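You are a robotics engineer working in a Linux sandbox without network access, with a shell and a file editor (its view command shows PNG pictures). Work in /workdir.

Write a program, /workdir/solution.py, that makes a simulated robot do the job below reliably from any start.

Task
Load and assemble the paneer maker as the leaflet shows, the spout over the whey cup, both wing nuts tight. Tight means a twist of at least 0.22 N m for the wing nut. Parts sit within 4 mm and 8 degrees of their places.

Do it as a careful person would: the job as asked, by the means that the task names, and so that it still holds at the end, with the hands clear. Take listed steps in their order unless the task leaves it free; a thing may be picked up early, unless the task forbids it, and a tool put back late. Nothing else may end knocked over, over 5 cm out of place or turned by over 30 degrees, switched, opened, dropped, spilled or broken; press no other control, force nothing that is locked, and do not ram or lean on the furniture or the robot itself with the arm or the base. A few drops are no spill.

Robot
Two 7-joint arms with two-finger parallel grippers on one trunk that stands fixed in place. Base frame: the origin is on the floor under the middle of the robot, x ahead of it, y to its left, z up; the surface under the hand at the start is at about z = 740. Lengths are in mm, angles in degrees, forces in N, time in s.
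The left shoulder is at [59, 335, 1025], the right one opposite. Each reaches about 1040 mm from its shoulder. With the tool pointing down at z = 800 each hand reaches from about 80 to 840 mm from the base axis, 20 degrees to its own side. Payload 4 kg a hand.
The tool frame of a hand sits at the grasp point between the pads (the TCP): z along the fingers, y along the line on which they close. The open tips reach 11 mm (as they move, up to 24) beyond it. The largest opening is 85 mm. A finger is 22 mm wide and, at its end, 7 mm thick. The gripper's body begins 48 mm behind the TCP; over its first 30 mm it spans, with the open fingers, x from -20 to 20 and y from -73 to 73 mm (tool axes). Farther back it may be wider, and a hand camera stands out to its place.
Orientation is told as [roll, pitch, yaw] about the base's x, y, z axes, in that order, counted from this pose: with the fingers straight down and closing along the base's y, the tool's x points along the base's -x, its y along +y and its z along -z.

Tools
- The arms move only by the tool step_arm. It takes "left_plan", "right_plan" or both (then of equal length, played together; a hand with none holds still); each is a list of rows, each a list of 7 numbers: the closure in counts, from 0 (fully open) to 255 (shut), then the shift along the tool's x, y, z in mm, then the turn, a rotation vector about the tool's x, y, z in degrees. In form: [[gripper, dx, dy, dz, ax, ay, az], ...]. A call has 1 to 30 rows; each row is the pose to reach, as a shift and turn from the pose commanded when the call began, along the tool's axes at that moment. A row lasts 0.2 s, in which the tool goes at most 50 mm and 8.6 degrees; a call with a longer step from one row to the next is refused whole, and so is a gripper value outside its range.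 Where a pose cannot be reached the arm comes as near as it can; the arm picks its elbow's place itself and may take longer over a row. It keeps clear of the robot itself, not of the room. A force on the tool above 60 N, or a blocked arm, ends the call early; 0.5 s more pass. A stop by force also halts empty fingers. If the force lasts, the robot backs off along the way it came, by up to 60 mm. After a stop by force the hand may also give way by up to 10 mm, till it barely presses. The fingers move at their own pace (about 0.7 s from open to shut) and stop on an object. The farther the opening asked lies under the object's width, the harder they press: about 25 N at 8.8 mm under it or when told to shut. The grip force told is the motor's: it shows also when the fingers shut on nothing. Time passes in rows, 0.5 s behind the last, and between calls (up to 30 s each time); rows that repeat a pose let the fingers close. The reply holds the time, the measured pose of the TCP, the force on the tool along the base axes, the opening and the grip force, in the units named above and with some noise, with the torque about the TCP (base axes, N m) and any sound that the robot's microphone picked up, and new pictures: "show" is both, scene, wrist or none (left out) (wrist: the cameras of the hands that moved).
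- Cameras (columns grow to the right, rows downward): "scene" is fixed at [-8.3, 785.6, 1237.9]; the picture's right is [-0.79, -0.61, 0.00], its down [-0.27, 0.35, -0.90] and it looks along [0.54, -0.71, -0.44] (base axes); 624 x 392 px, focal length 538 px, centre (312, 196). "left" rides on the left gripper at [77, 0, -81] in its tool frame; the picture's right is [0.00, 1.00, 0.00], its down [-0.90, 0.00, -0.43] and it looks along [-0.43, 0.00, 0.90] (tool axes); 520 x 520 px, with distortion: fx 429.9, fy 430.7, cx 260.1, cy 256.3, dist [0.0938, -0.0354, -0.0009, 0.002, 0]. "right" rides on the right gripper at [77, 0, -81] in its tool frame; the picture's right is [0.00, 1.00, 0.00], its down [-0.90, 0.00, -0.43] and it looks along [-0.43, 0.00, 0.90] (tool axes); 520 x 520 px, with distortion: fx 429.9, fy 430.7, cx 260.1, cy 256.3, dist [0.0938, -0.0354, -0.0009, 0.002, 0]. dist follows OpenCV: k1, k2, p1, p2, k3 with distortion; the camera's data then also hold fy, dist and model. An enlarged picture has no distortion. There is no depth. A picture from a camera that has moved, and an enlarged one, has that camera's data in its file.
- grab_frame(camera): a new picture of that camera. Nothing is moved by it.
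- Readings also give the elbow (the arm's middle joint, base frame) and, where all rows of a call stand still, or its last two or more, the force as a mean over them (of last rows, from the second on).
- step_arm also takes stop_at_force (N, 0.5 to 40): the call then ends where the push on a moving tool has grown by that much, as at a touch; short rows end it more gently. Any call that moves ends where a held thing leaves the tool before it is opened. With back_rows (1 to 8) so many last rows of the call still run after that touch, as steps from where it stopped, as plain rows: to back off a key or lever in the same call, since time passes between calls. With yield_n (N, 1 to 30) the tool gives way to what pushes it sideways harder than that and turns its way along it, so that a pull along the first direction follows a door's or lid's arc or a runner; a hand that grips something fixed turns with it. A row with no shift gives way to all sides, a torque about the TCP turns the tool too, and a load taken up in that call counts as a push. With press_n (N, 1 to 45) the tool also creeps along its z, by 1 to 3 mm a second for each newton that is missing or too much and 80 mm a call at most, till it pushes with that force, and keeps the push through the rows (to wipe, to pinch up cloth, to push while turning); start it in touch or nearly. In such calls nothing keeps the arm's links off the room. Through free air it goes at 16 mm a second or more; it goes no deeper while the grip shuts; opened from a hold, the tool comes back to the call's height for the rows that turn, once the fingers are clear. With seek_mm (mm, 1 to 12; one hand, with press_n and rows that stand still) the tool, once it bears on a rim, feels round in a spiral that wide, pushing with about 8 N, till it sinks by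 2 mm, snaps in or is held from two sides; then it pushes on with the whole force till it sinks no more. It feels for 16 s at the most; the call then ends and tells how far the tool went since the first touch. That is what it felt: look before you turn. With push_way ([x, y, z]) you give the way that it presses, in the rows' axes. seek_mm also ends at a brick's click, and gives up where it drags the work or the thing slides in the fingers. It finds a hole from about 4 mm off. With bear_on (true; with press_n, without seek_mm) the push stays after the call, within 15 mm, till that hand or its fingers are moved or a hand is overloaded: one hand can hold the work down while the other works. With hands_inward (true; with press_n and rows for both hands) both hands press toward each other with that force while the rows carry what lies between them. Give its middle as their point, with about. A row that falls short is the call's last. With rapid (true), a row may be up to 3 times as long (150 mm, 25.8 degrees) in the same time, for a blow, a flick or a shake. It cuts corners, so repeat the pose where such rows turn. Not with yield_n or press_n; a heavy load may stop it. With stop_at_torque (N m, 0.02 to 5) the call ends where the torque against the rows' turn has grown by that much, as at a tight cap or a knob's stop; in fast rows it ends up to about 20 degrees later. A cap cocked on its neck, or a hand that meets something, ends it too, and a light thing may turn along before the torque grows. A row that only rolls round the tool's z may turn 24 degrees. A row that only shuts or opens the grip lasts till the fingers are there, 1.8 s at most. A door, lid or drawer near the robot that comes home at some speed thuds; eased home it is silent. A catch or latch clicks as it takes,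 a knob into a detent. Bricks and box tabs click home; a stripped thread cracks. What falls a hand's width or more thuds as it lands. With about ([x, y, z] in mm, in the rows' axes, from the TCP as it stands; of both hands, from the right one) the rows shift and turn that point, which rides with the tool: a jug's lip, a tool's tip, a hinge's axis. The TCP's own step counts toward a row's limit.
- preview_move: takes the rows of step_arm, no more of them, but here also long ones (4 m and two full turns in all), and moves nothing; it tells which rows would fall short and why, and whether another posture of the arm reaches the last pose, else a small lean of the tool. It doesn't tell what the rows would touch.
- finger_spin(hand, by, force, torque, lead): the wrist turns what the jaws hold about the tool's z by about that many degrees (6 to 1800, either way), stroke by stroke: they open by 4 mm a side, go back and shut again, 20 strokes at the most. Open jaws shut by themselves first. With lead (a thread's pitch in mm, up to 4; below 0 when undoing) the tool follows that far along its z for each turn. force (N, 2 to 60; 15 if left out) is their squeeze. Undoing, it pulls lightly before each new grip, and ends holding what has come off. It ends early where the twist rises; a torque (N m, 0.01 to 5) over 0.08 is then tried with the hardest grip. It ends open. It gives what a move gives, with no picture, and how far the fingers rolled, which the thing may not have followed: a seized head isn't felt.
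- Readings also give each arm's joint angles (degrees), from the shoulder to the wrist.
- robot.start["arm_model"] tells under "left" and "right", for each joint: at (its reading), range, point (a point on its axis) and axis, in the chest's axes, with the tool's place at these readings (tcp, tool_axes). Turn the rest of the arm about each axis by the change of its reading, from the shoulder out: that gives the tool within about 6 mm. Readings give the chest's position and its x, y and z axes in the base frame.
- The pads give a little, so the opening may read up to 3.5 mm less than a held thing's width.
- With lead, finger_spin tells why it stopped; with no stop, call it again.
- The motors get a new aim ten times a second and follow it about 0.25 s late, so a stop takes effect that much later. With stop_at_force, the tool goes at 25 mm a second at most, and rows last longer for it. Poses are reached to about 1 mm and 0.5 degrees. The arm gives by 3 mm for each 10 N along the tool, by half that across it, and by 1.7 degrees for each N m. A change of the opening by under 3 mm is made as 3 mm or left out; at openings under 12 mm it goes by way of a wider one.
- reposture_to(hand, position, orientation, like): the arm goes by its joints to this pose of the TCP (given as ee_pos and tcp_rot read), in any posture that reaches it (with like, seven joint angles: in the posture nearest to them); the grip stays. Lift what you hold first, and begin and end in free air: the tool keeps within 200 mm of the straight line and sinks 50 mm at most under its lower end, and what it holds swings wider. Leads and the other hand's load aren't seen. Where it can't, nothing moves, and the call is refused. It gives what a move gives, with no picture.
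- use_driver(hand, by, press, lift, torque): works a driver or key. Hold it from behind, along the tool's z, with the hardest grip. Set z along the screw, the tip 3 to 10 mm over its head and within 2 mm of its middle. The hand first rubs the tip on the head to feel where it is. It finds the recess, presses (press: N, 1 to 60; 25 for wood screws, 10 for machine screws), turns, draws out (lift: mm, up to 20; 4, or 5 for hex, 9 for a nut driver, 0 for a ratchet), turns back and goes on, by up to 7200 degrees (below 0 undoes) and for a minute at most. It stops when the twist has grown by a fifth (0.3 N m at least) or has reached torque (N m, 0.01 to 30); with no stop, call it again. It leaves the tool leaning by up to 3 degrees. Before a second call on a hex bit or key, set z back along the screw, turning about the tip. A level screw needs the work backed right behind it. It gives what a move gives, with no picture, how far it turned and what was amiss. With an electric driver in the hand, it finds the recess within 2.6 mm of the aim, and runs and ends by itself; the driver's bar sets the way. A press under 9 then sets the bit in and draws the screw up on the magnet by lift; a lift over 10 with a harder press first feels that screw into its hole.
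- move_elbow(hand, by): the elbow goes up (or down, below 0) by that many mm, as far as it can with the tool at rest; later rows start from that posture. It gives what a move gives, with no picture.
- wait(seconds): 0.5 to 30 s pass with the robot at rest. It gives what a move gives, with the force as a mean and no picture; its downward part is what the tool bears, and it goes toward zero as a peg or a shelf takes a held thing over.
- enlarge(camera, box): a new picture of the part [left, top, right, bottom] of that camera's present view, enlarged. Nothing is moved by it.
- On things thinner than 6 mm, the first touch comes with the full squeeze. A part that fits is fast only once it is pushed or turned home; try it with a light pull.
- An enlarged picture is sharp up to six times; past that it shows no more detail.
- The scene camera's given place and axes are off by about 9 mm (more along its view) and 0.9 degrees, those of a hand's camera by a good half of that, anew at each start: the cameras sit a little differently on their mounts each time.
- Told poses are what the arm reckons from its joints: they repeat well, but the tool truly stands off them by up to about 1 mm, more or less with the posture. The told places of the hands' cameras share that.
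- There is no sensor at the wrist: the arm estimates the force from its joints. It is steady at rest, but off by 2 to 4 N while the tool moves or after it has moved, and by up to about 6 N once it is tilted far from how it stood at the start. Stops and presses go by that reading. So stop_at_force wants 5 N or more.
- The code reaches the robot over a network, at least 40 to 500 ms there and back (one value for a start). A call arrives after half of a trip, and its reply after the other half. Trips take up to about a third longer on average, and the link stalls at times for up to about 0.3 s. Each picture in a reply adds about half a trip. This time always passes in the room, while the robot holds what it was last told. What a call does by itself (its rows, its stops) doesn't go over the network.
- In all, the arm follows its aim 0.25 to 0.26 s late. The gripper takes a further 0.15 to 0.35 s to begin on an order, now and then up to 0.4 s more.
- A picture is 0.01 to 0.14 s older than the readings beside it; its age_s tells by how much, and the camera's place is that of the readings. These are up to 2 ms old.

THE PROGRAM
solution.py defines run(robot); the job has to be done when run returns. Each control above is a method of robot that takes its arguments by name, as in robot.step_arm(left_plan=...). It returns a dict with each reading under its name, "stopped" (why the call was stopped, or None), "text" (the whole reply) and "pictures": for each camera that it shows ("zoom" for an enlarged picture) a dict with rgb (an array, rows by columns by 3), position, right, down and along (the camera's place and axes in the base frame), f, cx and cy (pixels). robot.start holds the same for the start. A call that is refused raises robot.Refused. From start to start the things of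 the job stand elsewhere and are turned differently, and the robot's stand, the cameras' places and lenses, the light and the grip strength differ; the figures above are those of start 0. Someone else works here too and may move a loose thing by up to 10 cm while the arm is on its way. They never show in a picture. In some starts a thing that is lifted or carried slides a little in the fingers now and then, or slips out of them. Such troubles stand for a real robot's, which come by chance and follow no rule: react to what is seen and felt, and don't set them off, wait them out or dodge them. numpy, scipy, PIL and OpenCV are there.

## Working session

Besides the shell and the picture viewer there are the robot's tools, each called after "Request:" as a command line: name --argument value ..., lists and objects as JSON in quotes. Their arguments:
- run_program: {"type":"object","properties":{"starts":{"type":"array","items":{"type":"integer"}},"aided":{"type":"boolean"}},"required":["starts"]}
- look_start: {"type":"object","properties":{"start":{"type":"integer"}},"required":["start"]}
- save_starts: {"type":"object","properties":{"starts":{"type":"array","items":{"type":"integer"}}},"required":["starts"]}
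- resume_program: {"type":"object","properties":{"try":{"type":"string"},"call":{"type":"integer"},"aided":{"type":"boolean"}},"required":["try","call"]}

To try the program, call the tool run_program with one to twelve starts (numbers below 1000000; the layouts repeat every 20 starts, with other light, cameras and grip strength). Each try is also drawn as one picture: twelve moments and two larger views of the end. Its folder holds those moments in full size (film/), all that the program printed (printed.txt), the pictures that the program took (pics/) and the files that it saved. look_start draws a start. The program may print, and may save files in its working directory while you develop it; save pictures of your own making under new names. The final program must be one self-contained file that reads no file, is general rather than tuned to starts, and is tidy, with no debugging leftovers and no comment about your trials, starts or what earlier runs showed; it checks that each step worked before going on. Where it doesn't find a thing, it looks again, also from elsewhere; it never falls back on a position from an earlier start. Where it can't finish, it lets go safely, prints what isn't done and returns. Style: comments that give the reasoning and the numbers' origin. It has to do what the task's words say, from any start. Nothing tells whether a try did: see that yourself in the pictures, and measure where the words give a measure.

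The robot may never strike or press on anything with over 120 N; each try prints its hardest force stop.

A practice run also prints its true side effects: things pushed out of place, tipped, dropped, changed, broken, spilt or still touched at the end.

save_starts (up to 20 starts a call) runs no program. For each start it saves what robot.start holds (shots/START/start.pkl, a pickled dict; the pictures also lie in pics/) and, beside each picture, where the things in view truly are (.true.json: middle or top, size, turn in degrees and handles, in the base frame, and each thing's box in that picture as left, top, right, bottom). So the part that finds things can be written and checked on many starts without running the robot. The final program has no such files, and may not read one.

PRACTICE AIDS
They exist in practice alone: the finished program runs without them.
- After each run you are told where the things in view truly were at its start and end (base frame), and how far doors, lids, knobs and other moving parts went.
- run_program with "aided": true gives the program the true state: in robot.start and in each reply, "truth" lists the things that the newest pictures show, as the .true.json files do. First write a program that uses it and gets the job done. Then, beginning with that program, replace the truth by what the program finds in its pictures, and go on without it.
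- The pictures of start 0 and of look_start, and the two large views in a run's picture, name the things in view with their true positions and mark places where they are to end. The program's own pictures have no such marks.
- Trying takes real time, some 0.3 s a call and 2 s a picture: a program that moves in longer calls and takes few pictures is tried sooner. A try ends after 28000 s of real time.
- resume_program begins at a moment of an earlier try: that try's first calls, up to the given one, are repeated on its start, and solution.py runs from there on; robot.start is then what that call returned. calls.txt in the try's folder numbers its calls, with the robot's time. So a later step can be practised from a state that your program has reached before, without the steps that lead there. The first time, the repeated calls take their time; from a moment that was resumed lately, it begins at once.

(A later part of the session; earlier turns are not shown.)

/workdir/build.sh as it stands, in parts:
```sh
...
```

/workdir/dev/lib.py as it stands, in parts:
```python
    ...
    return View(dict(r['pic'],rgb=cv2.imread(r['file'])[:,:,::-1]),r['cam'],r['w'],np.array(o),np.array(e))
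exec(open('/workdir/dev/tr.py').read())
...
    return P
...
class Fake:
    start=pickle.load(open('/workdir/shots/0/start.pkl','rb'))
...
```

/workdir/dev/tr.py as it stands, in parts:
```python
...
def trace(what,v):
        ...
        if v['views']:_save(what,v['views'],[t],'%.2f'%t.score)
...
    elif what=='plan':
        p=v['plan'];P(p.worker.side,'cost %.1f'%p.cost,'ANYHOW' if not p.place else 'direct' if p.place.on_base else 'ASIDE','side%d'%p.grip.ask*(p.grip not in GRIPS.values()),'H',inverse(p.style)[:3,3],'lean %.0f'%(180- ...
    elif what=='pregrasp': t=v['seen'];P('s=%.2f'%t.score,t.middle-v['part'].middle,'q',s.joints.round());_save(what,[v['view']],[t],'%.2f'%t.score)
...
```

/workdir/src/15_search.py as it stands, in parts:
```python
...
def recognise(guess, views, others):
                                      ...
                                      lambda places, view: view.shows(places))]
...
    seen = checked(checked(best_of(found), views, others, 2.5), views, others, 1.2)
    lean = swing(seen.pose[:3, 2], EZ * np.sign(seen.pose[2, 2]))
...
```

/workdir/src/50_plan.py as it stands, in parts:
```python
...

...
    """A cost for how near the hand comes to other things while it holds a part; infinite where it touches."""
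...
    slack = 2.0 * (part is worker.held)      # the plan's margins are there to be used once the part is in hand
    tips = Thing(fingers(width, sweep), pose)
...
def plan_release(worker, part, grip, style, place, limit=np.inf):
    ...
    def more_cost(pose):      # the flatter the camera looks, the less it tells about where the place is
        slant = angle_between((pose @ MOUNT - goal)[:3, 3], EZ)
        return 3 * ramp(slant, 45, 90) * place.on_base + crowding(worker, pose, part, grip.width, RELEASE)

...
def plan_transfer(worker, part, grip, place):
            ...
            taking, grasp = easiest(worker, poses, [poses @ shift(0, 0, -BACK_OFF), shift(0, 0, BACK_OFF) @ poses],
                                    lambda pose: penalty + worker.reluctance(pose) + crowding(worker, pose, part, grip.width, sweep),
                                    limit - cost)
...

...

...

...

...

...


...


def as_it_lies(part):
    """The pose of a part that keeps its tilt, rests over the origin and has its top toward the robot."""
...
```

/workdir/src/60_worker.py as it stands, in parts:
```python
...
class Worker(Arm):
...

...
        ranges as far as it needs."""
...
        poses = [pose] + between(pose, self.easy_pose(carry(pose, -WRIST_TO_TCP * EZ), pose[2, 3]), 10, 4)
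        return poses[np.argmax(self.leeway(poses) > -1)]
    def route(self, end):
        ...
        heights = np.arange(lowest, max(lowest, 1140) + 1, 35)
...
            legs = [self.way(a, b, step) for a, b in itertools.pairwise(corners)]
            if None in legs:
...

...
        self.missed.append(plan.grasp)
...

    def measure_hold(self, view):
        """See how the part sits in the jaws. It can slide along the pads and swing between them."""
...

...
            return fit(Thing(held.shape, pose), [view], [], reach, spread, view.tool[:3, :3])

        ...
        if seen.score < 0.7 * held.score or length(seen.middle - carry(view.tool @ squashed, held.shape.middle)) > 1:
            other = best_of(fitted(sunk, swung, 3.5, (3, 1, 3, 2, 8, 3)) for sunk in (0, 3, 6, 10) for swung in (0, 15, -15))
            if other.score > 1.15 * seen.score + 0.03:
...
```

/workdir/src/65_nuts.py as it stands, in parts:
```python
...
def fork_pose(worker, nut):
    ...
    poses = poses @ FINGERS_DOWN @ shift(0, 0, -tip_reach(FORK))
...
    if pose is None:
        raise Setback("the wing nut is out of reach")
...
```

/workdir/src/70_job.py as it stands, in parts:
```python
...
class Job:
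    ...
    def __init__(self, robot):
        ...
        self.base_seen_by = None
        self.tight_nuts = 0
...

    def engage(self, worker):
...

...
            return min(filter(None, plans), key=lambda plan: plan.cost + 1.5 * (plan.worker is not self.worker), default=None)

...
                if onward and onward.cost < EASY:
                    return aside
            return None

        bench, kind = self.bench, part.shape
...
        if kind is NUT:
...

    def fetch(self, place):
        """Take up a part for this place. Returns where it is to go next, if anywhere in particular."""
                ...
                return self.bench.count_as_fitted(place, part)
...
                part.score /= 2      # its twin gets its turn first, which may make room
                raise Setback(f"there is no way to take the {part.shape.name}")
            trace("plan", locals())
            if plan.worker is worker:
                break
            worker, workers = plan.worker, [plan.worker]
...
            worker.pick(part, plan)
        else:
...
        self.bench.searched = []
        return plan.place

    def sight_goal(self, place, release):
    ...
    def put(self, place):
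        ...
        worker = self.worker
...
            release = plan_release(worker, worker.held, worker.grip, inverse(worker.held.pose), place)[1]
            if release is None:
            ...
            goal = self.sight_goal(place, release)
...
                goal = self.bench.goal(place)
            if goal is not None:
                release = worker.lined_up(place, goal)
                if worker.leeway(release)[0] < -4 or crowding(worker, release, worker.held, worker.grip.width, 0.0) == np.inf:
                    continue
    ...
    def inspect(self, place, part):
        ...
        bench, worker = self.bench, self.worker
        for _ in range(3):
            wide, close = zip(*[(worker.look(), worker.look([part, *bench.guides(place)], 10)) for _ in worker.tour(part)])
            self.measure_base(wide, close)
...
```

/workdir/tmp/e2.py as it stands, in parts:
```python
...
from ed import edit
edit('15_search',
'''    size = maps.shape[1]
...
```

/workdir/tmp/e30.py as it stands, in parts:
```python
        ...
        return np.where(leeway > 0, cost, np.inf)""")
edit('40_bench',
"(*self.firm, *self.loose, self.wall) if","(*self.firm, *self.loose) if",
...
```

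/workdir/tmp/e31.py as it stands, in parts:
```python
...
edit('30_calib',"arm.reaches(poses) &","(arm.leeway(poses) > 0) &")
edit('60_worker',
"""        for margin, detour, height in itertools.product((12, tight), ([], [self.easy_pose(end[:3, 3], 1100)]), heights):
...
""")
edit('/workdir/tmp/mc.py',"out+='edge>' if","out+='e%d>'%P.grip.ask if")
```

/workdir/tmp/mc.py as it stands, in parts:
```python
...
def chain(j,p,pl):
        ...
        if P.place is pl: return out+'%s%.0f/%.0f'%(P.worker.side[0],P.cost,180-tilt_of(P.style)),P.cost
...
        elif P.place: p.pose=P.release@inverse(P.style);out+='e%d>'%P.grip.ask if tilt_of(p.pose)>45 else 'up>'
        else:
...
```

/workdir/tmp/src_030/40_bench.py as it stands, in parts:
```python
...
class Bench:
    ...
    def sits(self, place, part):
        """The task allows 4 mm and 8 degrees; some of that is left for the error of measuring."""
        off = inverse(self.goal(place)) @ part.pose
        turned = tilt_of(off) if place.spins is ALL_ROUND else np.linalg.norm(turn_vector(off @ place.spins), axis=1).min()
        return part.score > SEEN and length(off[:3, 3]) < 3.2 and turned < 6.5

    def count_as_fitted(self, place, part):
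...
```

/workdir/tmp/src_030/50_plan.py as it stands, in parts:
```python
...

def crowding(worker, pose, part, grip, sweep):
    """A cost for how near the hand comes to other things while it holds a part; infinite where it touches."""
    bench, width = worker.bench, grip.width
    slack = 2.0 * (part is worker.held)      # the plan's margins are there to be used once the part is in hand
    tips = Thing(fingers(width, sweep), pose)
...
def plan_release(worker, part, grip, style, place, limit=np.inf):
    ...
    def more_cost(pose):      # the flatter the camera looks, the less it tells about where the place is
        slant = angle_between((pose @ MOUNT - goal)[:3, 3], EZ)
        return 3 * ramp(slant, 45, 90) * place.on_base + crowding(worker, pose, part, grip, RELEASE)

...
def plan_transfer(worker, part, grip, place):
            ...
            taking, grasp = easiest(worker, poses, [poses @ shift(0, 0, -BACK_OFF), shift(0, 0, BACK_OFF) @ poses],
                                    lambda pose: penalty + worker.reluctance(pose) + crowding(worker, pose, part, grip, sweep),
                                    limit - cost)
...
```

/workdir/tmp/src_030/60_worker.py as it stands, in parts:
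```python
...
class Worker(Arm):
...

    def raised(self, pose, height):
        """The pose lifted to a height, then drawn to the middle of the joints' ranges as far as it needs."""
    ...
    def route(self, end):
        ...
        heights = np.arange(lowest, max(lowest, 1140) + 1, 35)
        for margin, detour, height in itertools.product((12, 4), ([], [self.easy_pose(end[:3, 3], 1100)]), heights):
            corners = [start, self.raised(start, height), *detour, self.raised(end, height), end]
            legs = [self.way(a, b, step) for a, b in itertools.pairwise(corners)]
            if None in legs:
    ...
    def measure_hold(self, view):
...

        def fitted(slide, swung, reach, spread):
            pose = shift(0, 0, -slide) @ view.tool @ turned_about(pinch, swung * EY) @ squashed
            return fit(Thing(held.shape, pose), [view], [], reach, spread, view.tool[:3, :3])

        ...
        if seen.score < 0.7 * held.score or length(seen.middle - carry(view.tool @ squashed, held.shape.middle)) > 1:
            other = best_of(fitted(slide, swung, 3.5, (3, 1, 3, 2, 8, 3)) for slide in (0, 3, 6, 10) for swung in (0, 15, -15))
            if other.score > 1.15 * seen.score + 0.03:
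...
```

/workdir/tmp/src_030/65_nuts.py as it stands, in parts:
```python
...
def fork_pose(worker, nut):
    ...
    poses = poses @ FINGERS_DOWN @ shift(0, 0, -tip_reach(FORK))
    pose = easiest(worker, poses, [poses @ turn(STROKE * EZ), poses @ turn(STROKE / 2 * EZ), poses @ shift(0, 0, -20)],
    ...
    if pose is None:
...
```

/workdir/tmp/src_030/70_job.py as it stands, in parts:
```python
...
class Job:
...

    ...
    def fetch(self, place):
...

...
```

View /workdir/tmp/m.png

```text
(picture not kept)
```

```bash
cd /workdir && cp -r src tmp/src_030 && cat > tmp/e32.py <<'E'
import sys; sys.path.insert(0,'/workdir/tmp')
from ed import edit
edit('65_nuts',
"""    pose = easiest(worker, poses, [poses @ turn(STROKE * EZ), poses @ turn(STROKE / 2 * EZ), poses @ shift(0, 0, -20)],
                   lambda pose: (180 - tilt_of(pose)) / 2.5, np.inf)[1]
""","""    passes = [poses @ shift(0, 0, -20)] + [poses @ turn(angle * EZ) for angle in spaced(0, STROKE, 25)]
    pose = easiest(worker, poses, passes, lambda pose: (180 - tilt_of(pose)) / 2.5, np.inf)[1]
""")
edit('15_search',
"""    seen = checked(checked(best_of(found)""","""    if kind is BAR:      # its long edges fit anywhere along it
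        found += [checked(Thing(BAR, best_of(found).pose @ shift(x, 0, 0)), views, others, 2.5) for x in range(-24, 25, 4)]
    seen = checked(checked(best_of(found)""")
edit('60_worker',
('''    def raised(self, pose, height):''','''        poses = [pose] + between'''),
'''    def raised(self, pose, height, slant=0.0):
        """The pose lifted to a height, at a slant away from the base, then drawn to the middle of the joints'
        ranges as far as it needs."""
        away = level(heading(carry(pose, -100 * EZ) - self.bench.base.middle))
        pose = shift(max(0, height - pose[2, 3]) * (EZ + slant * away)) @ pose
''',
"""        for margin, detour, height in itertools.product((12, 4), ([], [self.easy_pose(end[:3, 3], 1100)]), heights):
            corners = [start, self.raised(start, height), *detour, self.raised(end, height), end]
""","""        detours = [], [self.easy_pose(end[:3, 3], 1100)]
        for margin, slant, detour, height in itertools.product((12, 4), (0, 0.35), detours, heights):
            corners = [start, self.raised(start, height, slant), *detour, self.raised(end, height, slant), end]
""",
"""        def fitted(slide, swung, reach, spread):
            pose = shift(0, 0, -slide) @ view.tool @ turned_about(pinch, swung * EY) @ squashed
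""","""        def fitted(sunk, swung, reach, spread):
            pose = shift(0, 0, -sunk) @ view.tool @ turned_about(pinch, swung * EY) @ squashed
""",
"fitted(slide, swung, 3.5, (3, 1, 3, 2, 8, 3)) for slide in","fitted(sunk, swung, 3.5, (3, 1, 3, 2, 8, 3)) for sunk in",
"""    def measure_hold(self, view):""",'''    def drag(self, part, plan):
        """Slide a part along, with the shut fingertips pressed on its top."""
        way = (plan.release - plan.grasp)[:3, 3]
        self.missed.append(plan.grasp)
        self.set_opening(0)
        self.travel(shift(0, 0, 15) @ plan.grasp)
        self.feel_to(between(self.aim, plan.grasp, 2))
        self.play([self.aim] * 4 + between(self.aim, shift(way) @ self.aim, 1.5),
                  press_n=TOUCH, push_way=(-self.aim[2, :3]).tolist())
        self.move(shift(0, 0, 25) @ self.aim, 6)
        self.aim = self.pose      # the press has changed the commanded height
        part.pose = shift(way) @ part.pose

    def measure_hold(self, view):''')
edit('50_plan',
"def as_it_lies(part):",'''def way_out(bench, part, place):
    """A level way along which a part can slide to its place, or else into the open; None if there is none."""
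    others = bench.things(part)

    def gap_at(way):
        return Thing(part.shape, shift(way + 3 * EZ) @ part.pose).gap(others)      # lifted off what it lies on

    def free(way):
        return (bench.on_table(part.middle + way - 18 * EX)
                and min(map(gap_at, spaced(0 * way, way, 4))) > min(gap_at(0 * way), 0) - 1)

    def hemmed_in(way):      # the share of the room that the hand needs which is taken, and a little for the way
        return (np.min([other.distance(funnel + way) for other in others], 0) < 1).mean() + length(way) / 1000

    home = (bench.goal(place) - part.pose)[:3, 3]
    if abs(home[2]) < 2.5 and length(home) < 25 and free(home):
        return home * [1, 1, 0]
    funnel = np.vstack([(part.shape.radius + out) * level(range(0, 360, 10)) + (*part.middle[:2], part.skin[:, 2].min() + up)
                        for out, up in ((2, 5), (12, 5), (22, 30), (50, 70), (50, 125))])
    ways = sorted(np.vstack([far * level(range(0, 360, 15)) for far in (10, 20, 35, 50)]), key=hemmed_in)
    way = next(filter(free, ways), None)
    return way if way is not None and hemmed_in(way) < hemmed_in(0 * way) else None


def plan_drag(worker, part, way):
    """The cheapest way for a hand to press on a part's top and slide it so far; None if there is none."""
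    top = min(part.skin, key=lambda point: length((point - part.middle)[:2]) - 4 * point[2])
    poses = shift(top) @ np.array([lean @ spin for lean in leaning((0, 1), (15, 8), (30, 12), (45, 12)) for spin in ALL_ROUND[::3]])
    poses = poses @ FINGERS_DOWN @ shift(0, 0, -tip_reach(0))
    cost, start = easiest(worker, poses, [shift(way) @ poses, shift(0, 0, 25) @ poses],
                          lambda pose: worker.reluctance(pose) + max(crowding(worker, shift(step) @ pose, part, 0, 0.0)
                                                                     for step in spaced(0 * way, way, 12)), np.inf)
    return None if start is None else Plan(cost, worker, None, None, None, start, 0.0, shift(way) @ start)


def as_it_lies(part):''',
"def crowding(worker, pose, part, grip, sweep):","def crowding(worker, pose, part, width, sweep):",
"    bench, width = worker.bench, grip.width\n","    bench = worker.bench\n",
"crowding(worker, pose, part, grip, RELEASE)","crowding(worker, pose, part, grip.width, RELEASE)",
"crowding(worker, pose, part, grip, sweep),","crowding(worker, pose, part, grip.width, sweep),")
edit('70_job',
"worker.held, worker.grip, 0.0)","worker.held, worker.grip.width, 0.0)",
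"        self.tight_nuts = 0\n","        self.tight_nuts = 0\n        self.drags = collections.Counter()      # by the place that the part was meant for\n",
('    def plan(self, part, place, workers):','    def fetch'),
'''    def plans(self, part, place, workers):
        """What to do with a part, the best first, and None where a way fails: take it to its place, else to a
        spot where it can be taken better, else slide it free, else get hold of it anyhow."""
        def cheapest(planner, *details, some=workers):
            plans = [planner(worker, *details) for worker in some]
            return min(filter(None, plans), key=lambda plan: plan.cost + 1.5 * (plan.worker is not self.worker), default=None)

        def by_way_of(spots, grip):
            for spot in spots if hold(grip) else ():
                aside = cheapest(plan_transfer, part, grip, spot)
                laid = aside and Thing(kind, aside.release @ inverse(aside.style))
                onward = aside and cheapest(plan_transfer, laid, GRIPS[kind], place, some=self.workers)
                if onward and onward.cost < EASY:
                    return aside
            return None

        bench, kind = self.bench, part.shape
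        hold = functools.cache(lambda grip: cheapest(plan_transfer, part, grip, None))
        near = (bench.goal(place)[:3, 3] + part.middle + self.nearest_worker(part.middle).parking[:3, 3]) / 3
        yield cheapest(plan_transfer, part, GRIPS[kind], place)
        yield by_way_of(bench.free_spots(part, near)[:24:4], GRIPS[kind])
        if kind is NUT:
            yield by_way_of(bench.edge_spots(part, near)[:24], SIDE_GRIPS[NUT][0])
        way = way_out(bench, part, place)
        if way is not None and self.drags[place] < 4:
            yield cheapest(plan_drag, part, way)
        yield from map(hold, (*SIDE_GRIPS.get(kind, ()), GRIPS[kind]))

''',
"""            plan = self.plan(part, place, workers)
            trace("plan", locals())
            if plan.worker is worker:
                worker.pick(part, plan)
                self.bench.searched = []
                return plan.place
            worker, workers = plan.worker, [plan.worker]
""","""            plan = next(filter(None, self.plans(part, place, workers)), None)
            if not plan:
                part.score /= 2      # its twin gets its turn first, which may make room
                raise Setback(f"there is no way to take the {part.shape.name}")
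            trace("plan", locals())
            if plan.worker is worker:
                break
            worker, workers = plan.worker, [plan.worker]
        if plan.grip:
            worker.pick(part, plan)
        else:
            self.drags[place] += 1
            worker.drag(part, plan)
        self.bench.searched = []
        return plan.place
""",
"""        for _ in range(3):
            release = plan_release""","""        for again in range(3):
            release = plan_release""",
"""            if goal is not None:
                release = worker.lined_up""","""            if goal is None and again:      # the guides are hidden, but the base has just been measured
                goal = self.bench.goal(place)
            if goal is not None:
                release = worker.lined_up""")
edit('/workdir/dev/tr.py',"""    elif what=='plan':
""","""    elif what=='plan' and not v['plan'].grip: p=v['plan'];P(p.worker.side,'cost %.1f'%p.cost,'DRAG',(p.release-p.grasp)[:3,3],'tilt %.0f'%(180-tilt_of(p.grasp)))
    elif what=='plan':
""")
edit('/workdir/dev/lib.py',"class Fake:","""def _plan(j,p,pl,ws):
    P=next(filter(None,j.plans(p,pl,ws)),None)
    if not P: raise Setback('noway')
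    return P
Job.plan=_plan
class Fake:""")
edit('/workdir/tmp/mc.py',"        if P.place: p.pose","        if not P.grip: p.pose=P.release@inverse(P.grasp)@p.pose;out+='drag%.0f/%.0f>'%(length((P.release-P.grasp)[:3,3]),180-tilt_of(P.grasp));j.drags[pl]+=1\n        elif P.place: p.pose")
E
python3 tmp/e32.py; cat tmp/mkstate.sh; cat > dev/x8.py <<'E'
def _x(robot):
    j=Job(robot);_restore(j,_S)
    for place in [p for p in PLACES if p not in j.bench.fitted][:_N]:
        if _AT is not None:
            j.bench.loose=[t for t in j.bench.loose if t.shape is not place.kind]+[Thing(place.kind,shift(_AT)@shift(-place.kind.middle),.6)]
        trace("step",dict(self=j,place=place));j.fit_part(place)
    j.clear_hands();print('done')
run=_wrap(_x)
E
tmp/mkstate.sh runs/030_start75 2 2>&1 | tail -2; echo "_N=1;_AT=(618.6,25.4,797.8)" > dev/par.py; ls dev | tr '\n' ' '; sed -n '155,160p' runs/030_start75/calls.txt | cut -c1-100
```

```text
#!/bin/bash
# mkstate.sh run step -> dev/st.py
grep "^($2, " runs/$1/states.txt | tail -1 | sed 's/^/_S=/; s/$/[2]/' > dev/st.py; grep "^($2, " runs/$1/states.txt | tail -1 | cut -c1-12
grep: runs/runs/030_start75/states.txt: No such file or directory
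grep: runs/runs/030_start75/states.txt: No such file or directory
cal0.py data0.py lib.py mini.py par.py rec.py st.py t1.py t2.py t3.py tr.py x0.py x1.py x2.py x3.py x4.py x5.py x6.py x7.py x8.py 155 402.7 s step_arm
156 404.3 s step_arm
157 405.8 s step_arm
158 407.2 s step_arm
159 407.5 s enlarge
160 410.1 s step_arm
```

```bash
cd /workdir && python3 - <<'E'
import sys; sys.path.insert(0,'/workdir/tmp')
from ed import edit
edit('70_job',"""            if aside:
                self.worker.park()
""","""            if aside:
""")
E
tmp/mkstate.sh 030_start75 2; ./build.sh dev/rec.py dev/tr.py dev/st.py dev/par.py dev/x8.py && python3 -c "import solution"
```

```text
(2, 128, {'c
```

Request:
resume_program --try "030_start75" --call 158

```text
start 75: the program ran to its end; ended at 474 s after 19 calls; force stops 0; side effects: none; picture: runs/031_start75/film.png
truly, at the start (base frame, mm): paneer maker base middle [597.0, 6.0, 846.0], turned -15.0 degrees; drip dish middle [707.0, 342.0, 758.0], turned -94.0 degrees; whey cup middle [589.0, -381.0, 762.0], turned 166.0 degrees; drain disc middle [469.0, 406.0, 754.0], turned -29.0 degrees; cake of curd middle [564.0, 410.0, 758.0], turned 126.0 degrees; drain disc middle [433.0, 209.0, 754.0], turned -31.0 degrees; cake of curd middle [545.0, 294.0, 758.0], turned -92.0 degrees; cheese hoop middle [666.0, 234.0, 781.0], turned -96.0 degrees; follower middle [539.0, 220.0, 768.0], turned 107.0 degrees; press bar middle [709.0, -390.0, 757.0], turned 127.0 degrees; spring seat middle [505.0, -233.0, 754.0], turned -38.0 degrees; press spring middle [549.0, -244.0, 765.0], turned 159.0 degrees; thick washer middle [617.0, -228.0, 752.0], turned 122.0 degrees; spring seat middle [540.0, -310.0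, 754.0], turned 105.0 degrees; press spring middle [516.0, -364.0, 765.0], turned 72.0 degrees; thick washer middle [588.0, -275.0, 752.0], turned -88.0 degrees
truly, at the end (base frame, mm): paneer maker base middle [597.0, 6.0, 846.0], turned -15.0 degrees; drip dish middle [601.0, 19.0, 798.0], turned -15.0 degrees; whey cup middle [581.0, -51.0, 774.0], turned -118.0 degrees; drain disc middle [469.0, 406.0, 754.0], turned -29.0 degrees; cake of curd middle [564.0, 410.0, 758.0], turned 126.0 degrees; drain disc middle [603.0, 30.0, 798.0], turned -152.0 degrees; cake of curd middle [545.0, 294.0, 758.0], turned -92.0 degrees; cheese hoop middle [666.0, 234.0, 781.0], turned -96.0 degrees; follower middle [539.0, 220.0, 768.0], turned 107.0 degrees; press bar middle [709.0, -390.0, 757.0], turned 127.0 degrees; spring seat middle [505.0, -233.0, 754.0], turned -38.0 degrees; press spring middle [549.0, -244.0, 765.0], turned 159.0 degrees; thick washer middle [617.0, -228.0, 752.0], turned 122.0 degrees; spring seat middle [540.0, -310.0, 754.0], turned 105.0 degrees; press spring middle [516.0, -364.0, 765.0], turned 72.0 degrees; thick washer middle [588.0, -275.0, 752.0], turned -88.0 degrees
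0 retries; done
```

```bash
cd /workdir && d=$(ls -d runs/031*); tmp/show.sh ${d#runs/} 2 3 | head -30; grep -n "press_n" $d/calls_full.txt | cut -c1-500
```

```text
[0] step ===== 2 drain disc
[8] examine drain disc s=0.85 [618.5 25.3 797.6] tilt 0 moved [-0.11 -0.1 -0.16] gap 0.1
[8] plan left cost 0.1 DRAG [-13.93 4.74 0. ] tilt 15
[18] examine drain disc s=0.89 [603.3 30.4 797.8] tilt 0 moved [-1.27 0.38 0.14] gap 0.3
done
12:## 12 step_arm {'left_plan': (14, [255.0, -13.931, -4.583, -1.211, 0.0, -0.0, -0.0]), 'press_n': 7.0, 'push_way': [0.0006981315590266857, -0.25747004416074604, 0.9662860285506509]} => t: 460.8 | ee_pos: [605.3, 35.9, 826.1] | tcp_rot: [14.9, 0.1, -180.0] | wrist_force: [2.2, -1.1, 6.8] | ft_torque: [0.18, 0.22, -0.04] | gripper_width: 0.0 | gripper_force: 28.7 | joint angles: [13.7, 51.1, -15.1, 72.6, -2.6, 51.4, -21.3]
```

```bash
cd /workdir && cat > tmp/offs.py <<'E'
import re,glob,sys,collections,numpy as np
D=collections.defaultdict(list)
for d in sorted(sum((glob.glob('/workdir/runs/'+a+'*') for a in sys.argv[1:]),[])):
    for l in open(d+'/out.txt'):
        m=re.search(r'===== (\d+)',l)
        if m: k=int(m[1])
        m=re.search(r'inspect (.*) s=([\d.]+) off \[(.*)\] tilt ([\d.]+)',l)
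        if m:
            o=np.array(m[3].split(),float)
            if np.linalg.norm(o)<5: D[k,m[1]].append((np.hypot(*o[:2]),o[2],float(m[4]),float(m[2])))
for k in sorted(D):
    a=np.array(D[k]);print(k,len(a),'xy top',np.sort(a[:,0])[-3:].round(1),'z %.1f..%.1f'%(a[:,1].min(),a[:,1].max()),'tilt %.1f'%a[:,2].max(),'smin %.2f'%a[:,3].min())
E
python3 tmp/offs.py 029 030; for s in 55 56; do grep -n "===== 16" -A2 runs/029_start$s/out.txt | cut -c1-110; done; grep -n "===== 16" -A2 runs/030_start63/out.txt | cut -c1-110
```

```text
(0, 'whey cup') 20 xy top [1.4 1.9 2. ] z -1.4..2.6 tilt 0.0 smin 0.56
(1, 'drip dish') 19 xy top [1.2 1.4 1.5] z -1.0..1.1 tilt 0.0 smin 0.38
(2, 'drain disc') 18 xy top [1.  1.1 1.2] z -1.2..0.5 tilt 0.0 smin 0.56
(3, 'cake of curd') 18 xy top [1.3 1.7 1.9] z -2.3..0.4 tilt 6.0 smin 0.45
(4, 'drain disc') 18 xy top [1.  1.5 1.6] z -1.1..0.6 tilt 0.0 smin 0.67
(5, 'cake of curd') 18 xy top [1.4 1.4 1.5] z -1.8..0.3 tilt 3.5 smin 0.40
(6, 'cheese hoop') 18 xy top [1.2 1.4 1.5] z -0.9..0.8 tilt 0.0 smin 0.45
(7, 'follower') 18 xy top [0.9 1.  1.4] z -0.7..0.9 tilt 0.0 smin 0.42
(8, 'press bar') 18 xy top [0.8 0.9 1. ] z -1.0..2.0 tilt 0.0 smin 0.48
(9, 'spring seat') 18 xy top [0.8 0.9 1. ] z -0.7..1.6 tilt 0.0 smin 0.53
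(10, 'spring seat') 18 xy top [1.  1.  1.6] z -0.6..1.7 tilt 3.9 smin 0.55
(11, 'press spring') 18 xy top [1.  1.  1.1] z -0.7..1.2 tilt 0.0 smin 0.87
(12, 'press spring') 18 xy top [1.1 1.2 1.3] z -0.7..1.3 tilt 0.0 smin 0.91
(13, 'thick washer') 18 xy top [0.8 0.9 0.9] z -0.7..0.9 tilt 0.0 smin 0.66
(14, 'thick washer') 17 xy top [1.  1.2 1.6] z -1.1..1.4 tilt 0.0 smin 0.62
(15, 'wing nut') 17 xy top [0.7 0.7 0.7] z -1.4..0.5 tilt 0.0 smin 0.53
(16, 'wing nut') 15 xy top [1.  1.  1.1] z -1.6..0.5 tilt 0.0 smin 0.55
203:[505 t908 c88] step ===== 16 wing nut
204-[509 t915 c89] examine wing nut s=0.53 [ 418.4 -270.6  748.1] tilt 83 moved [0.13 0.18 0.21] gap -0.6
205-[509 t915 c94] plan right cost 3.4 ASIDE side H [ 7.   -8.5  26.93] lean 90 tilts 22 22 sweep 6.0
212:[533 t1157 c92] step ===== 16 wing nut
213-[537 t1166 c93] examine wing nut s=0.51 [ 414.1 -132.9  746.8] tilt 89 moved [-0.26 -0.02 -0.48] gap -0.9
214-[537 t1166 c96] plan right cost 4.2 ASIDE side H [ 8.09 -8.5  22.74] lean 90 tilts 38 2 sweep 6.0
226:[562 t1158 c104] step ===== 16 wing nut
227-[566 t1166 c105] examine wing nut s=0.51 [ 607.4 -294.4  756.8] tilt 127 moved [-0.74 -0.56  0.43] gap -0.
228-[566 t1166 c118] plan right cost 7.2 ANYHOW side8 H [-0.9  -8.5  26.85] lean 90 tilts 24 24 sweep 5.0
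```

```bash
cd /workdir && python3 - <<'E'
import sys; sys.path.insert(0,'/workdir/tmp')
from ed import edit
edit('40_bench','''        """The task allows 4 mm and 8 degrees; some of that is left for the error of measuring."""
''','''        """The task allows 4 mm and 8 degrees. Some of that is left for the error of measuring, and more
        for what the hoop has to go over."""
''',"""        return part.score > SEEN and length(off[:3, 3]) < 3.2 and turned < 6.5
""","""        aside = length(off[:2, 3]) * (1.5 if part.shape in (DISC, CAKE) else 1)
        return part.score > SEEN and max(aside, length(off[:3, 3])) < 3.2 and turned < 6.5
""")
edit('60_worker',"""        self.play([self.aim] * 4 + between(self.aim, shift(way) @ self.aim, 1.5),
                  press_n""","""        end = shift(way + unit(way)) @ self.aim      # arm and fingers give by a millimetre
        self.play([self.aim] * 4 + between(self.aim, end, 1.5), press_n""")
E
cat > tmp/mkmulti.sh <<'E'
#!/bin/bash
# mkmulti.sh run:step ... -> dev/st.py holding several states, picked by the arms' pose at the resumed call
cd /workdir; python3 - "$@" <<'P'
import sys,re
out=[]
for a in sys.argv[1:]:
    r,k=a.split(':');i,n,s=[x for x in map(eval,open(f'runs/{r}/states.txt')) if x[0]==int(k)][-1]
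    t=[float(l.split()[1]) for l in open(f'runs/{r}/calls.txt') if l.split()[0]==str(n)][0];out.append((t,s));print(r,n,t)
open('dev/st.py','w').write('_SS='+repr(out)+'\n')
P
E
chmod +x tmp/mkmulti.sh; tmp/mkmulti.sh 029_start55:16 029_start56:16 030_start63:16; sed -i 's|_restore(j,_S)|_restore(j,min(_SS,key=lambda x:abs(x[0]-robot.start["t"]))[1])|' dev/x8.py; echo "_N=1;_AT=None" > dev/par.py; ./build.sh dev/rec.py dev/tr.py dev/st.py dev/par.py dev/x8.py && python3 -c "import solution"; sed -n '501,505p' runs/029_start55/calls.txt;  sed -n '529,533p' runs/029_start56/calls.txt; sed -n '558,562p' runs/030_start63/calls.txt
```

```text
501 906.1 s enlarge
502 906.2 s enlarge
503 908.0 s step_arm
504 908.0 s enlarge
505 908.1 s enlarge
529 1154.1 s enlarge
530 1154.7 s enlarge
531 1157.4 s step_arm
532 1157.8 s enlarge
533 1158.4 s enlarge
558 1155.5 s enlarge
559 1155.9 s enlarge
560 1158.2 s step_arm
561 1158.5 s enlarge
562 1159.0 s enlargeTraceback (most recent call last):
  File "<stdin>", line 4, in <module>
  File "<string>", line 1, in <module>
NameError: name 'np' is not defined
```

```bash
cd /workdir && sed -i 's/^import sys,re$/import sys,re,numpy as np/; s/==str(n)\]/==str(n-2)]/' tmp/mkmulti.sh; tmp/mkmulti.sh 029_start55:16 029_start56:16 030_start63:16; ./build.sh dev/rec.py dev/tr.py dev/st.py dev/par.py dev/x8.py && python3 -c "import solution"
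```

```text
029_start55 505 908.0
029_start56 533 1157.4
030_start63 562 1158.2
```

Request:
resume_program --try "029_start55" --call 503

```text
start 55: the program ran to its end; ended at 975 s after 41 calls; force stops 0; side effects: none; picture: runs/032_start55/film.png
truly, at the start (base frame, mm): paneer maker base middle [597.0, 6.0, 846.0], turned -15.0 degrees; drip dish middle [707.0, 342.0, 758.0], turned -94.0 degrees; whey cup middle [589.0, -381.0, 762.0], turned 166.0 degrees; drain disc middle [469.0, 406.0, 754.0], turned -29.0 degrees; cake of curd middle [564.0, 410.0, 758.0], turned 126.0 degrees; drain disc middle [433.0, 209.0, 754.0], turned -31.0 degrees; cake of curd middle [545.0, 294.0, 758.0], turned -92.0 degrees; cheese hoop middle [666.0, 234.0, 781.0], turned -96.0 degrees; follower middle [539.0, 220.0, 768.0], turned 107.0 degrees; press bar middle [709.0, -390.0, 757.0], turned 127.0 degrees; spring seat middle [505.0, -233.0, 754.0], turned -38.0 degrees; press spring middle [549.0, -244.0, 765.0], turned 159.0 degrees; thick washer middle [617.0, -228.0, 752.0], turned 122.0 degrees; spring seat middle [540.0, -310.0, 754.0], turned 105.0 degrees; press spring middle [516.0, -364.0, 765.0], turned 72.0 degrees; thick washer middle [588.0, -275.0, 752.0], turned -88.0 degrees
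truly, at the end (base frame, mm): paneer maker base middle [597.0, 6.0, 846.0], turned -15.0 degrees; drip dish middle [600.0, 19.0, 798.0], turned -16.0 degrees; whey cup middle [582.0, -51.0, 774.0], turned -137.0 degrees; drain disc middle [603.0, 30.0, 822.0], turned -86.0 degrees; cake of curd middle [604.0, 30.0, 834.0], turned 72.0 degrees; drain disc middle [603.0, 30.0, 798.0], turned -79.0 degrees; cake of curd middle [603.0, 30.0, 810.0], turned 143.0 degrees; cheese hoop middle [603.0, 31.0, 825.0], turned -131.0 degrees; follower middle [604.0, 31.0, 860.0], turned 74.0 degrees; press bar middle [603.0, 30.0, 886.0], turned 165.0 degrees; spring seat middle [526.0, 51.0, 897.0], turned -11.0 degrees; press spring middle [526.0, 51.0, 916.0], turned -162.0 degrees; thick washer middle [526.0, 51.0, 933.0], turned 153.0 degrees; spring seat middle [680.0, 9.0, 897.0], turned -158.0 degrees; press spring middle [680.0, 9.0, 916.0], turned 31.0 degrees; thick washer middle [680.0, 9.0, 933.0], turned -128.0 degrees
0 retries; done
```

Request:
resume_program --try "030_start63" --call 560

```text
start 63: the program ran to its end; ended at 1311 s after 71 calls; force stops 0; side effects: none; picture: runs/033_start63/film.png
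truly, at the start (base frame, mm): paneer maker base middle [562.0, -78.0, 846.0], turned -75.0 degrees; drip dish middle [698.0, 312.0, 758.0], turned -9.0 degrees; whey cup middle [553.0, -334.0, 762.0], turned 123.0 degrees; drain disc middle [479.0, 109.0, 753.0], turned -138.0 degrees; cake of curd middle [556.0, 335.0, 758.0], turned 175.0 degrees; drain disc middle [486.0, 202.0, 754.0], turned -45.0 degrees; cake of curd middle [462.0, 337.0, 754.0], turned -29.0 degrees; cheese hoop middle [731.0, 141.0, 781.0], turned -9.0 degrees; follower middle [567.0, 129.0, 768.0], turned 90.0 degrees; press bar middle [712.0, -360.0, 757.0], turned -90.0 degrees; spring seat middle [555.0, -276.0, 754.0], turned 162.0 degrees; press spring middle [468.0, -374.0, 755.0], turned 5.0 degrees; thick washer middle [631.0, -305.0, 752.0], turned 29.0 degrees; spring seat middle [762.0, -412.0, 751.0], turned 150.0 degrees; press spring middle [460.0, -440.0, 755.0], turned 101.0 degrees; thick washer middle [658.0, -379.0, 752.0], turned 159.0 degrees
truly, at the end (base frame, mm): paneer maker base middle [562.0, -78.0, 846.0], turned -75.0 degrees; drip dish middle [576.0, -74.0, 798.0], turned -75.0 degrees; whey cup middle [505.0, -92.0, 774.0], turned 172.0 degrees; drain disc middle [588.0, -72.0, 822.0], turned 143.0 degrees; cake of curd middle [587.0, -71.0, 810.0], turned -131.0 degrees; drain disc middle [587.0, -71.0, 798.0], turned -44.0 degrees; cake of curd middle [588.0, -72.0, 834.0], turned 45.0 degrees; cheese hoop middle [588.0, -72.0, 825.0], turned -28.0 degrees; follower middle [588.0, -71.0, 860.0], turned 70.0 degrees; press bar middle [587.0, -71.0, 886.0], turned 105.0 degrees; spring seat middle [607.0, -148.0, 897.0], turned 173.0 degrees; press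 spring middle [566.0, 7.0, 916.0], turned 105.0 degrees; thick washer middle [607.0, -148.0, 933.0], turned 44.0 degrees; spring seat middle [567.0, 7.0, 897.0], turned -118.0 degrees; thick washer middle [567.0, 7.0, 933.0], turned -166.0 degrees; wing nut middle [607.0, -149.0, 953.0], turned 180.0 degrees
0 retries; done
```

```bash
cd /workdir; for d in runs/03[23]*; do tmp/show.sh ${d#runs/} 16 17 | head -30; grep -h "press_n" $d/calls_full.txt | grep -o "wrist_force[^|]*"; done
```

```text
[0] step ===== 16 wing nut
[8] examine wing nut s=0.52 [ 418.5 -270.7 748.4] tilt 83 moved [0.23 0.04 0.53] gap -0.3
[8] plan right cost 0.1 DRAG [-30.31 17.5 0. ] tilt 15
[19] examine wing nut s=0.53 [ 402.7 -274.2 749.1] tilt 0 moved [ 14.53 -20.94 0.67] gap -0.7
[19] plan right cost 0.4 direct H [ 2.25 0. 28.49] lean 10 tilts 10 10 sweep 6.0
[24] grip left 0.0 w 39.5 g 37.8 miss [0.12 0.49 0.1 ] F [ 1.3 -0.8 0.9]
[29] hold wing nut s=0.59 d [-0.13 0.13 0. ] r [-0.03 -0.04 0.07]
[29] goal s= 0.63 d(tool) [ 0.16 -0.06 -0.37]
[31] lower (0, 0) left 0.0 of 9.0 miss [-0.38 -0.13 1.35] F [1.4 0.4 2.5] 
[40] inspect wing nut s=0.62 off [-0.08 -0.13 -0.26] tilt 0.0
done
wrist_force: [1.6, 0.8, 7.1] 
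wrist_force: [1.5, 0.6, 4.2] 
[0] step ===== 16 wing nut
[9] examine wing nut s=0.51 [ 607.8 -294.6 757. ] tilt 126 moved [-0.28 -0.76 0.7 ] gap -0.3
[9] plan right cost 7.3 ANYHOW side8 H [-0. -8.5 26.93] lean 90 tilts 22 22 sweep 5.0
[14] grip left 0.0 w 11.1 g 17.7 miss [ 0.29 -0.07 1.14] F [5.2 2. 2.9]
[18] hold wing nut s=0.63 d [-1.37 2.43 0.05] r [-0.14 -3.55 0.31]
[20] lower (0, 0) left 0.0 of 2 miss [ 0.15 -0.49 -0.15] F [3.1 1.2 0.5] 
[27] examine wing nut s=0.55 [ 649.4 -430.4 757.1] tilt 90 moved [ 2.71 0.81 -0.66] gap -0.5
[27] plan right cost 1.4 ASIDE side13 H [ 0.41 -8.5 18.85] lean 90 tilts 3 2 sweep 6.0
[32] grip left 0.0 w 18.3 g 20.2 miss [0.02 0.05 0.17] F [2.6 0.7 1.7]
[35] hold wing nut s=0.56 d [-0.26 -0.45 -0.01] r [-0.14 -1.28 0.25]
[37] lower (0, 0) left 0.0 of 2 miss [-0.19 0.22 0.24] F [1.6 1.6 0.4] 
[44] examine wing nut s=0.54 [ 492.7 -314.8 756.8] tilt 90 moved [ 0.51 0.53 -0.86] gap -0.8
[44] plan right cost 8.4 direct H [-3.92 -0. 29.16] lean 45 tilts 48 45 sweep 6.0
[49] grip left 0.0 w 39.6 g 34.6 miss [-0.5 -0.19 0.32] F [ 1.1 -0.9 -0.6]
[55] hold wing nut s=0.42 d [-0.72 0.03 -0.01] r [ 0.09 0.62 -0.19]
[55] goal s= 0.46 d(tool) [ 0.08 -0.36 -0.04]
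[57] lower (0, 0) left 5.8 of 9.0 miss [-0.18 -0.21 6.06] F [ 1.2 -1.2 0.3] stopped in row 10 
[58] lower (-1, 0) left 6.0 of 9.0 miss [-0.08 -0.31 6.26] F [ 0.9 -1.3 -0.2] stopped in row 7 (
[59] lower (1, 0) left 5.9 of 9.0 miss [0.22 1.19 6.16] F [ 2.1 -0.9 -0.3] stopped in row 7 (
[60] lower (0, 1) left 7.2 of 9.0 miss [ 1.52 -1.01 7.46] F [ 1.9 -0.7 -0.4] stopped in row 7 (
[61] lower (0, -1) left 0.0 of 9.0 miss [-0.88 0.89 0.66] F [ 2.9 -1.1 0.4] 
[70] inspect wing nut s=0.61 off [-0.28 -0.08 -0.54] tilt 0.0
done
```

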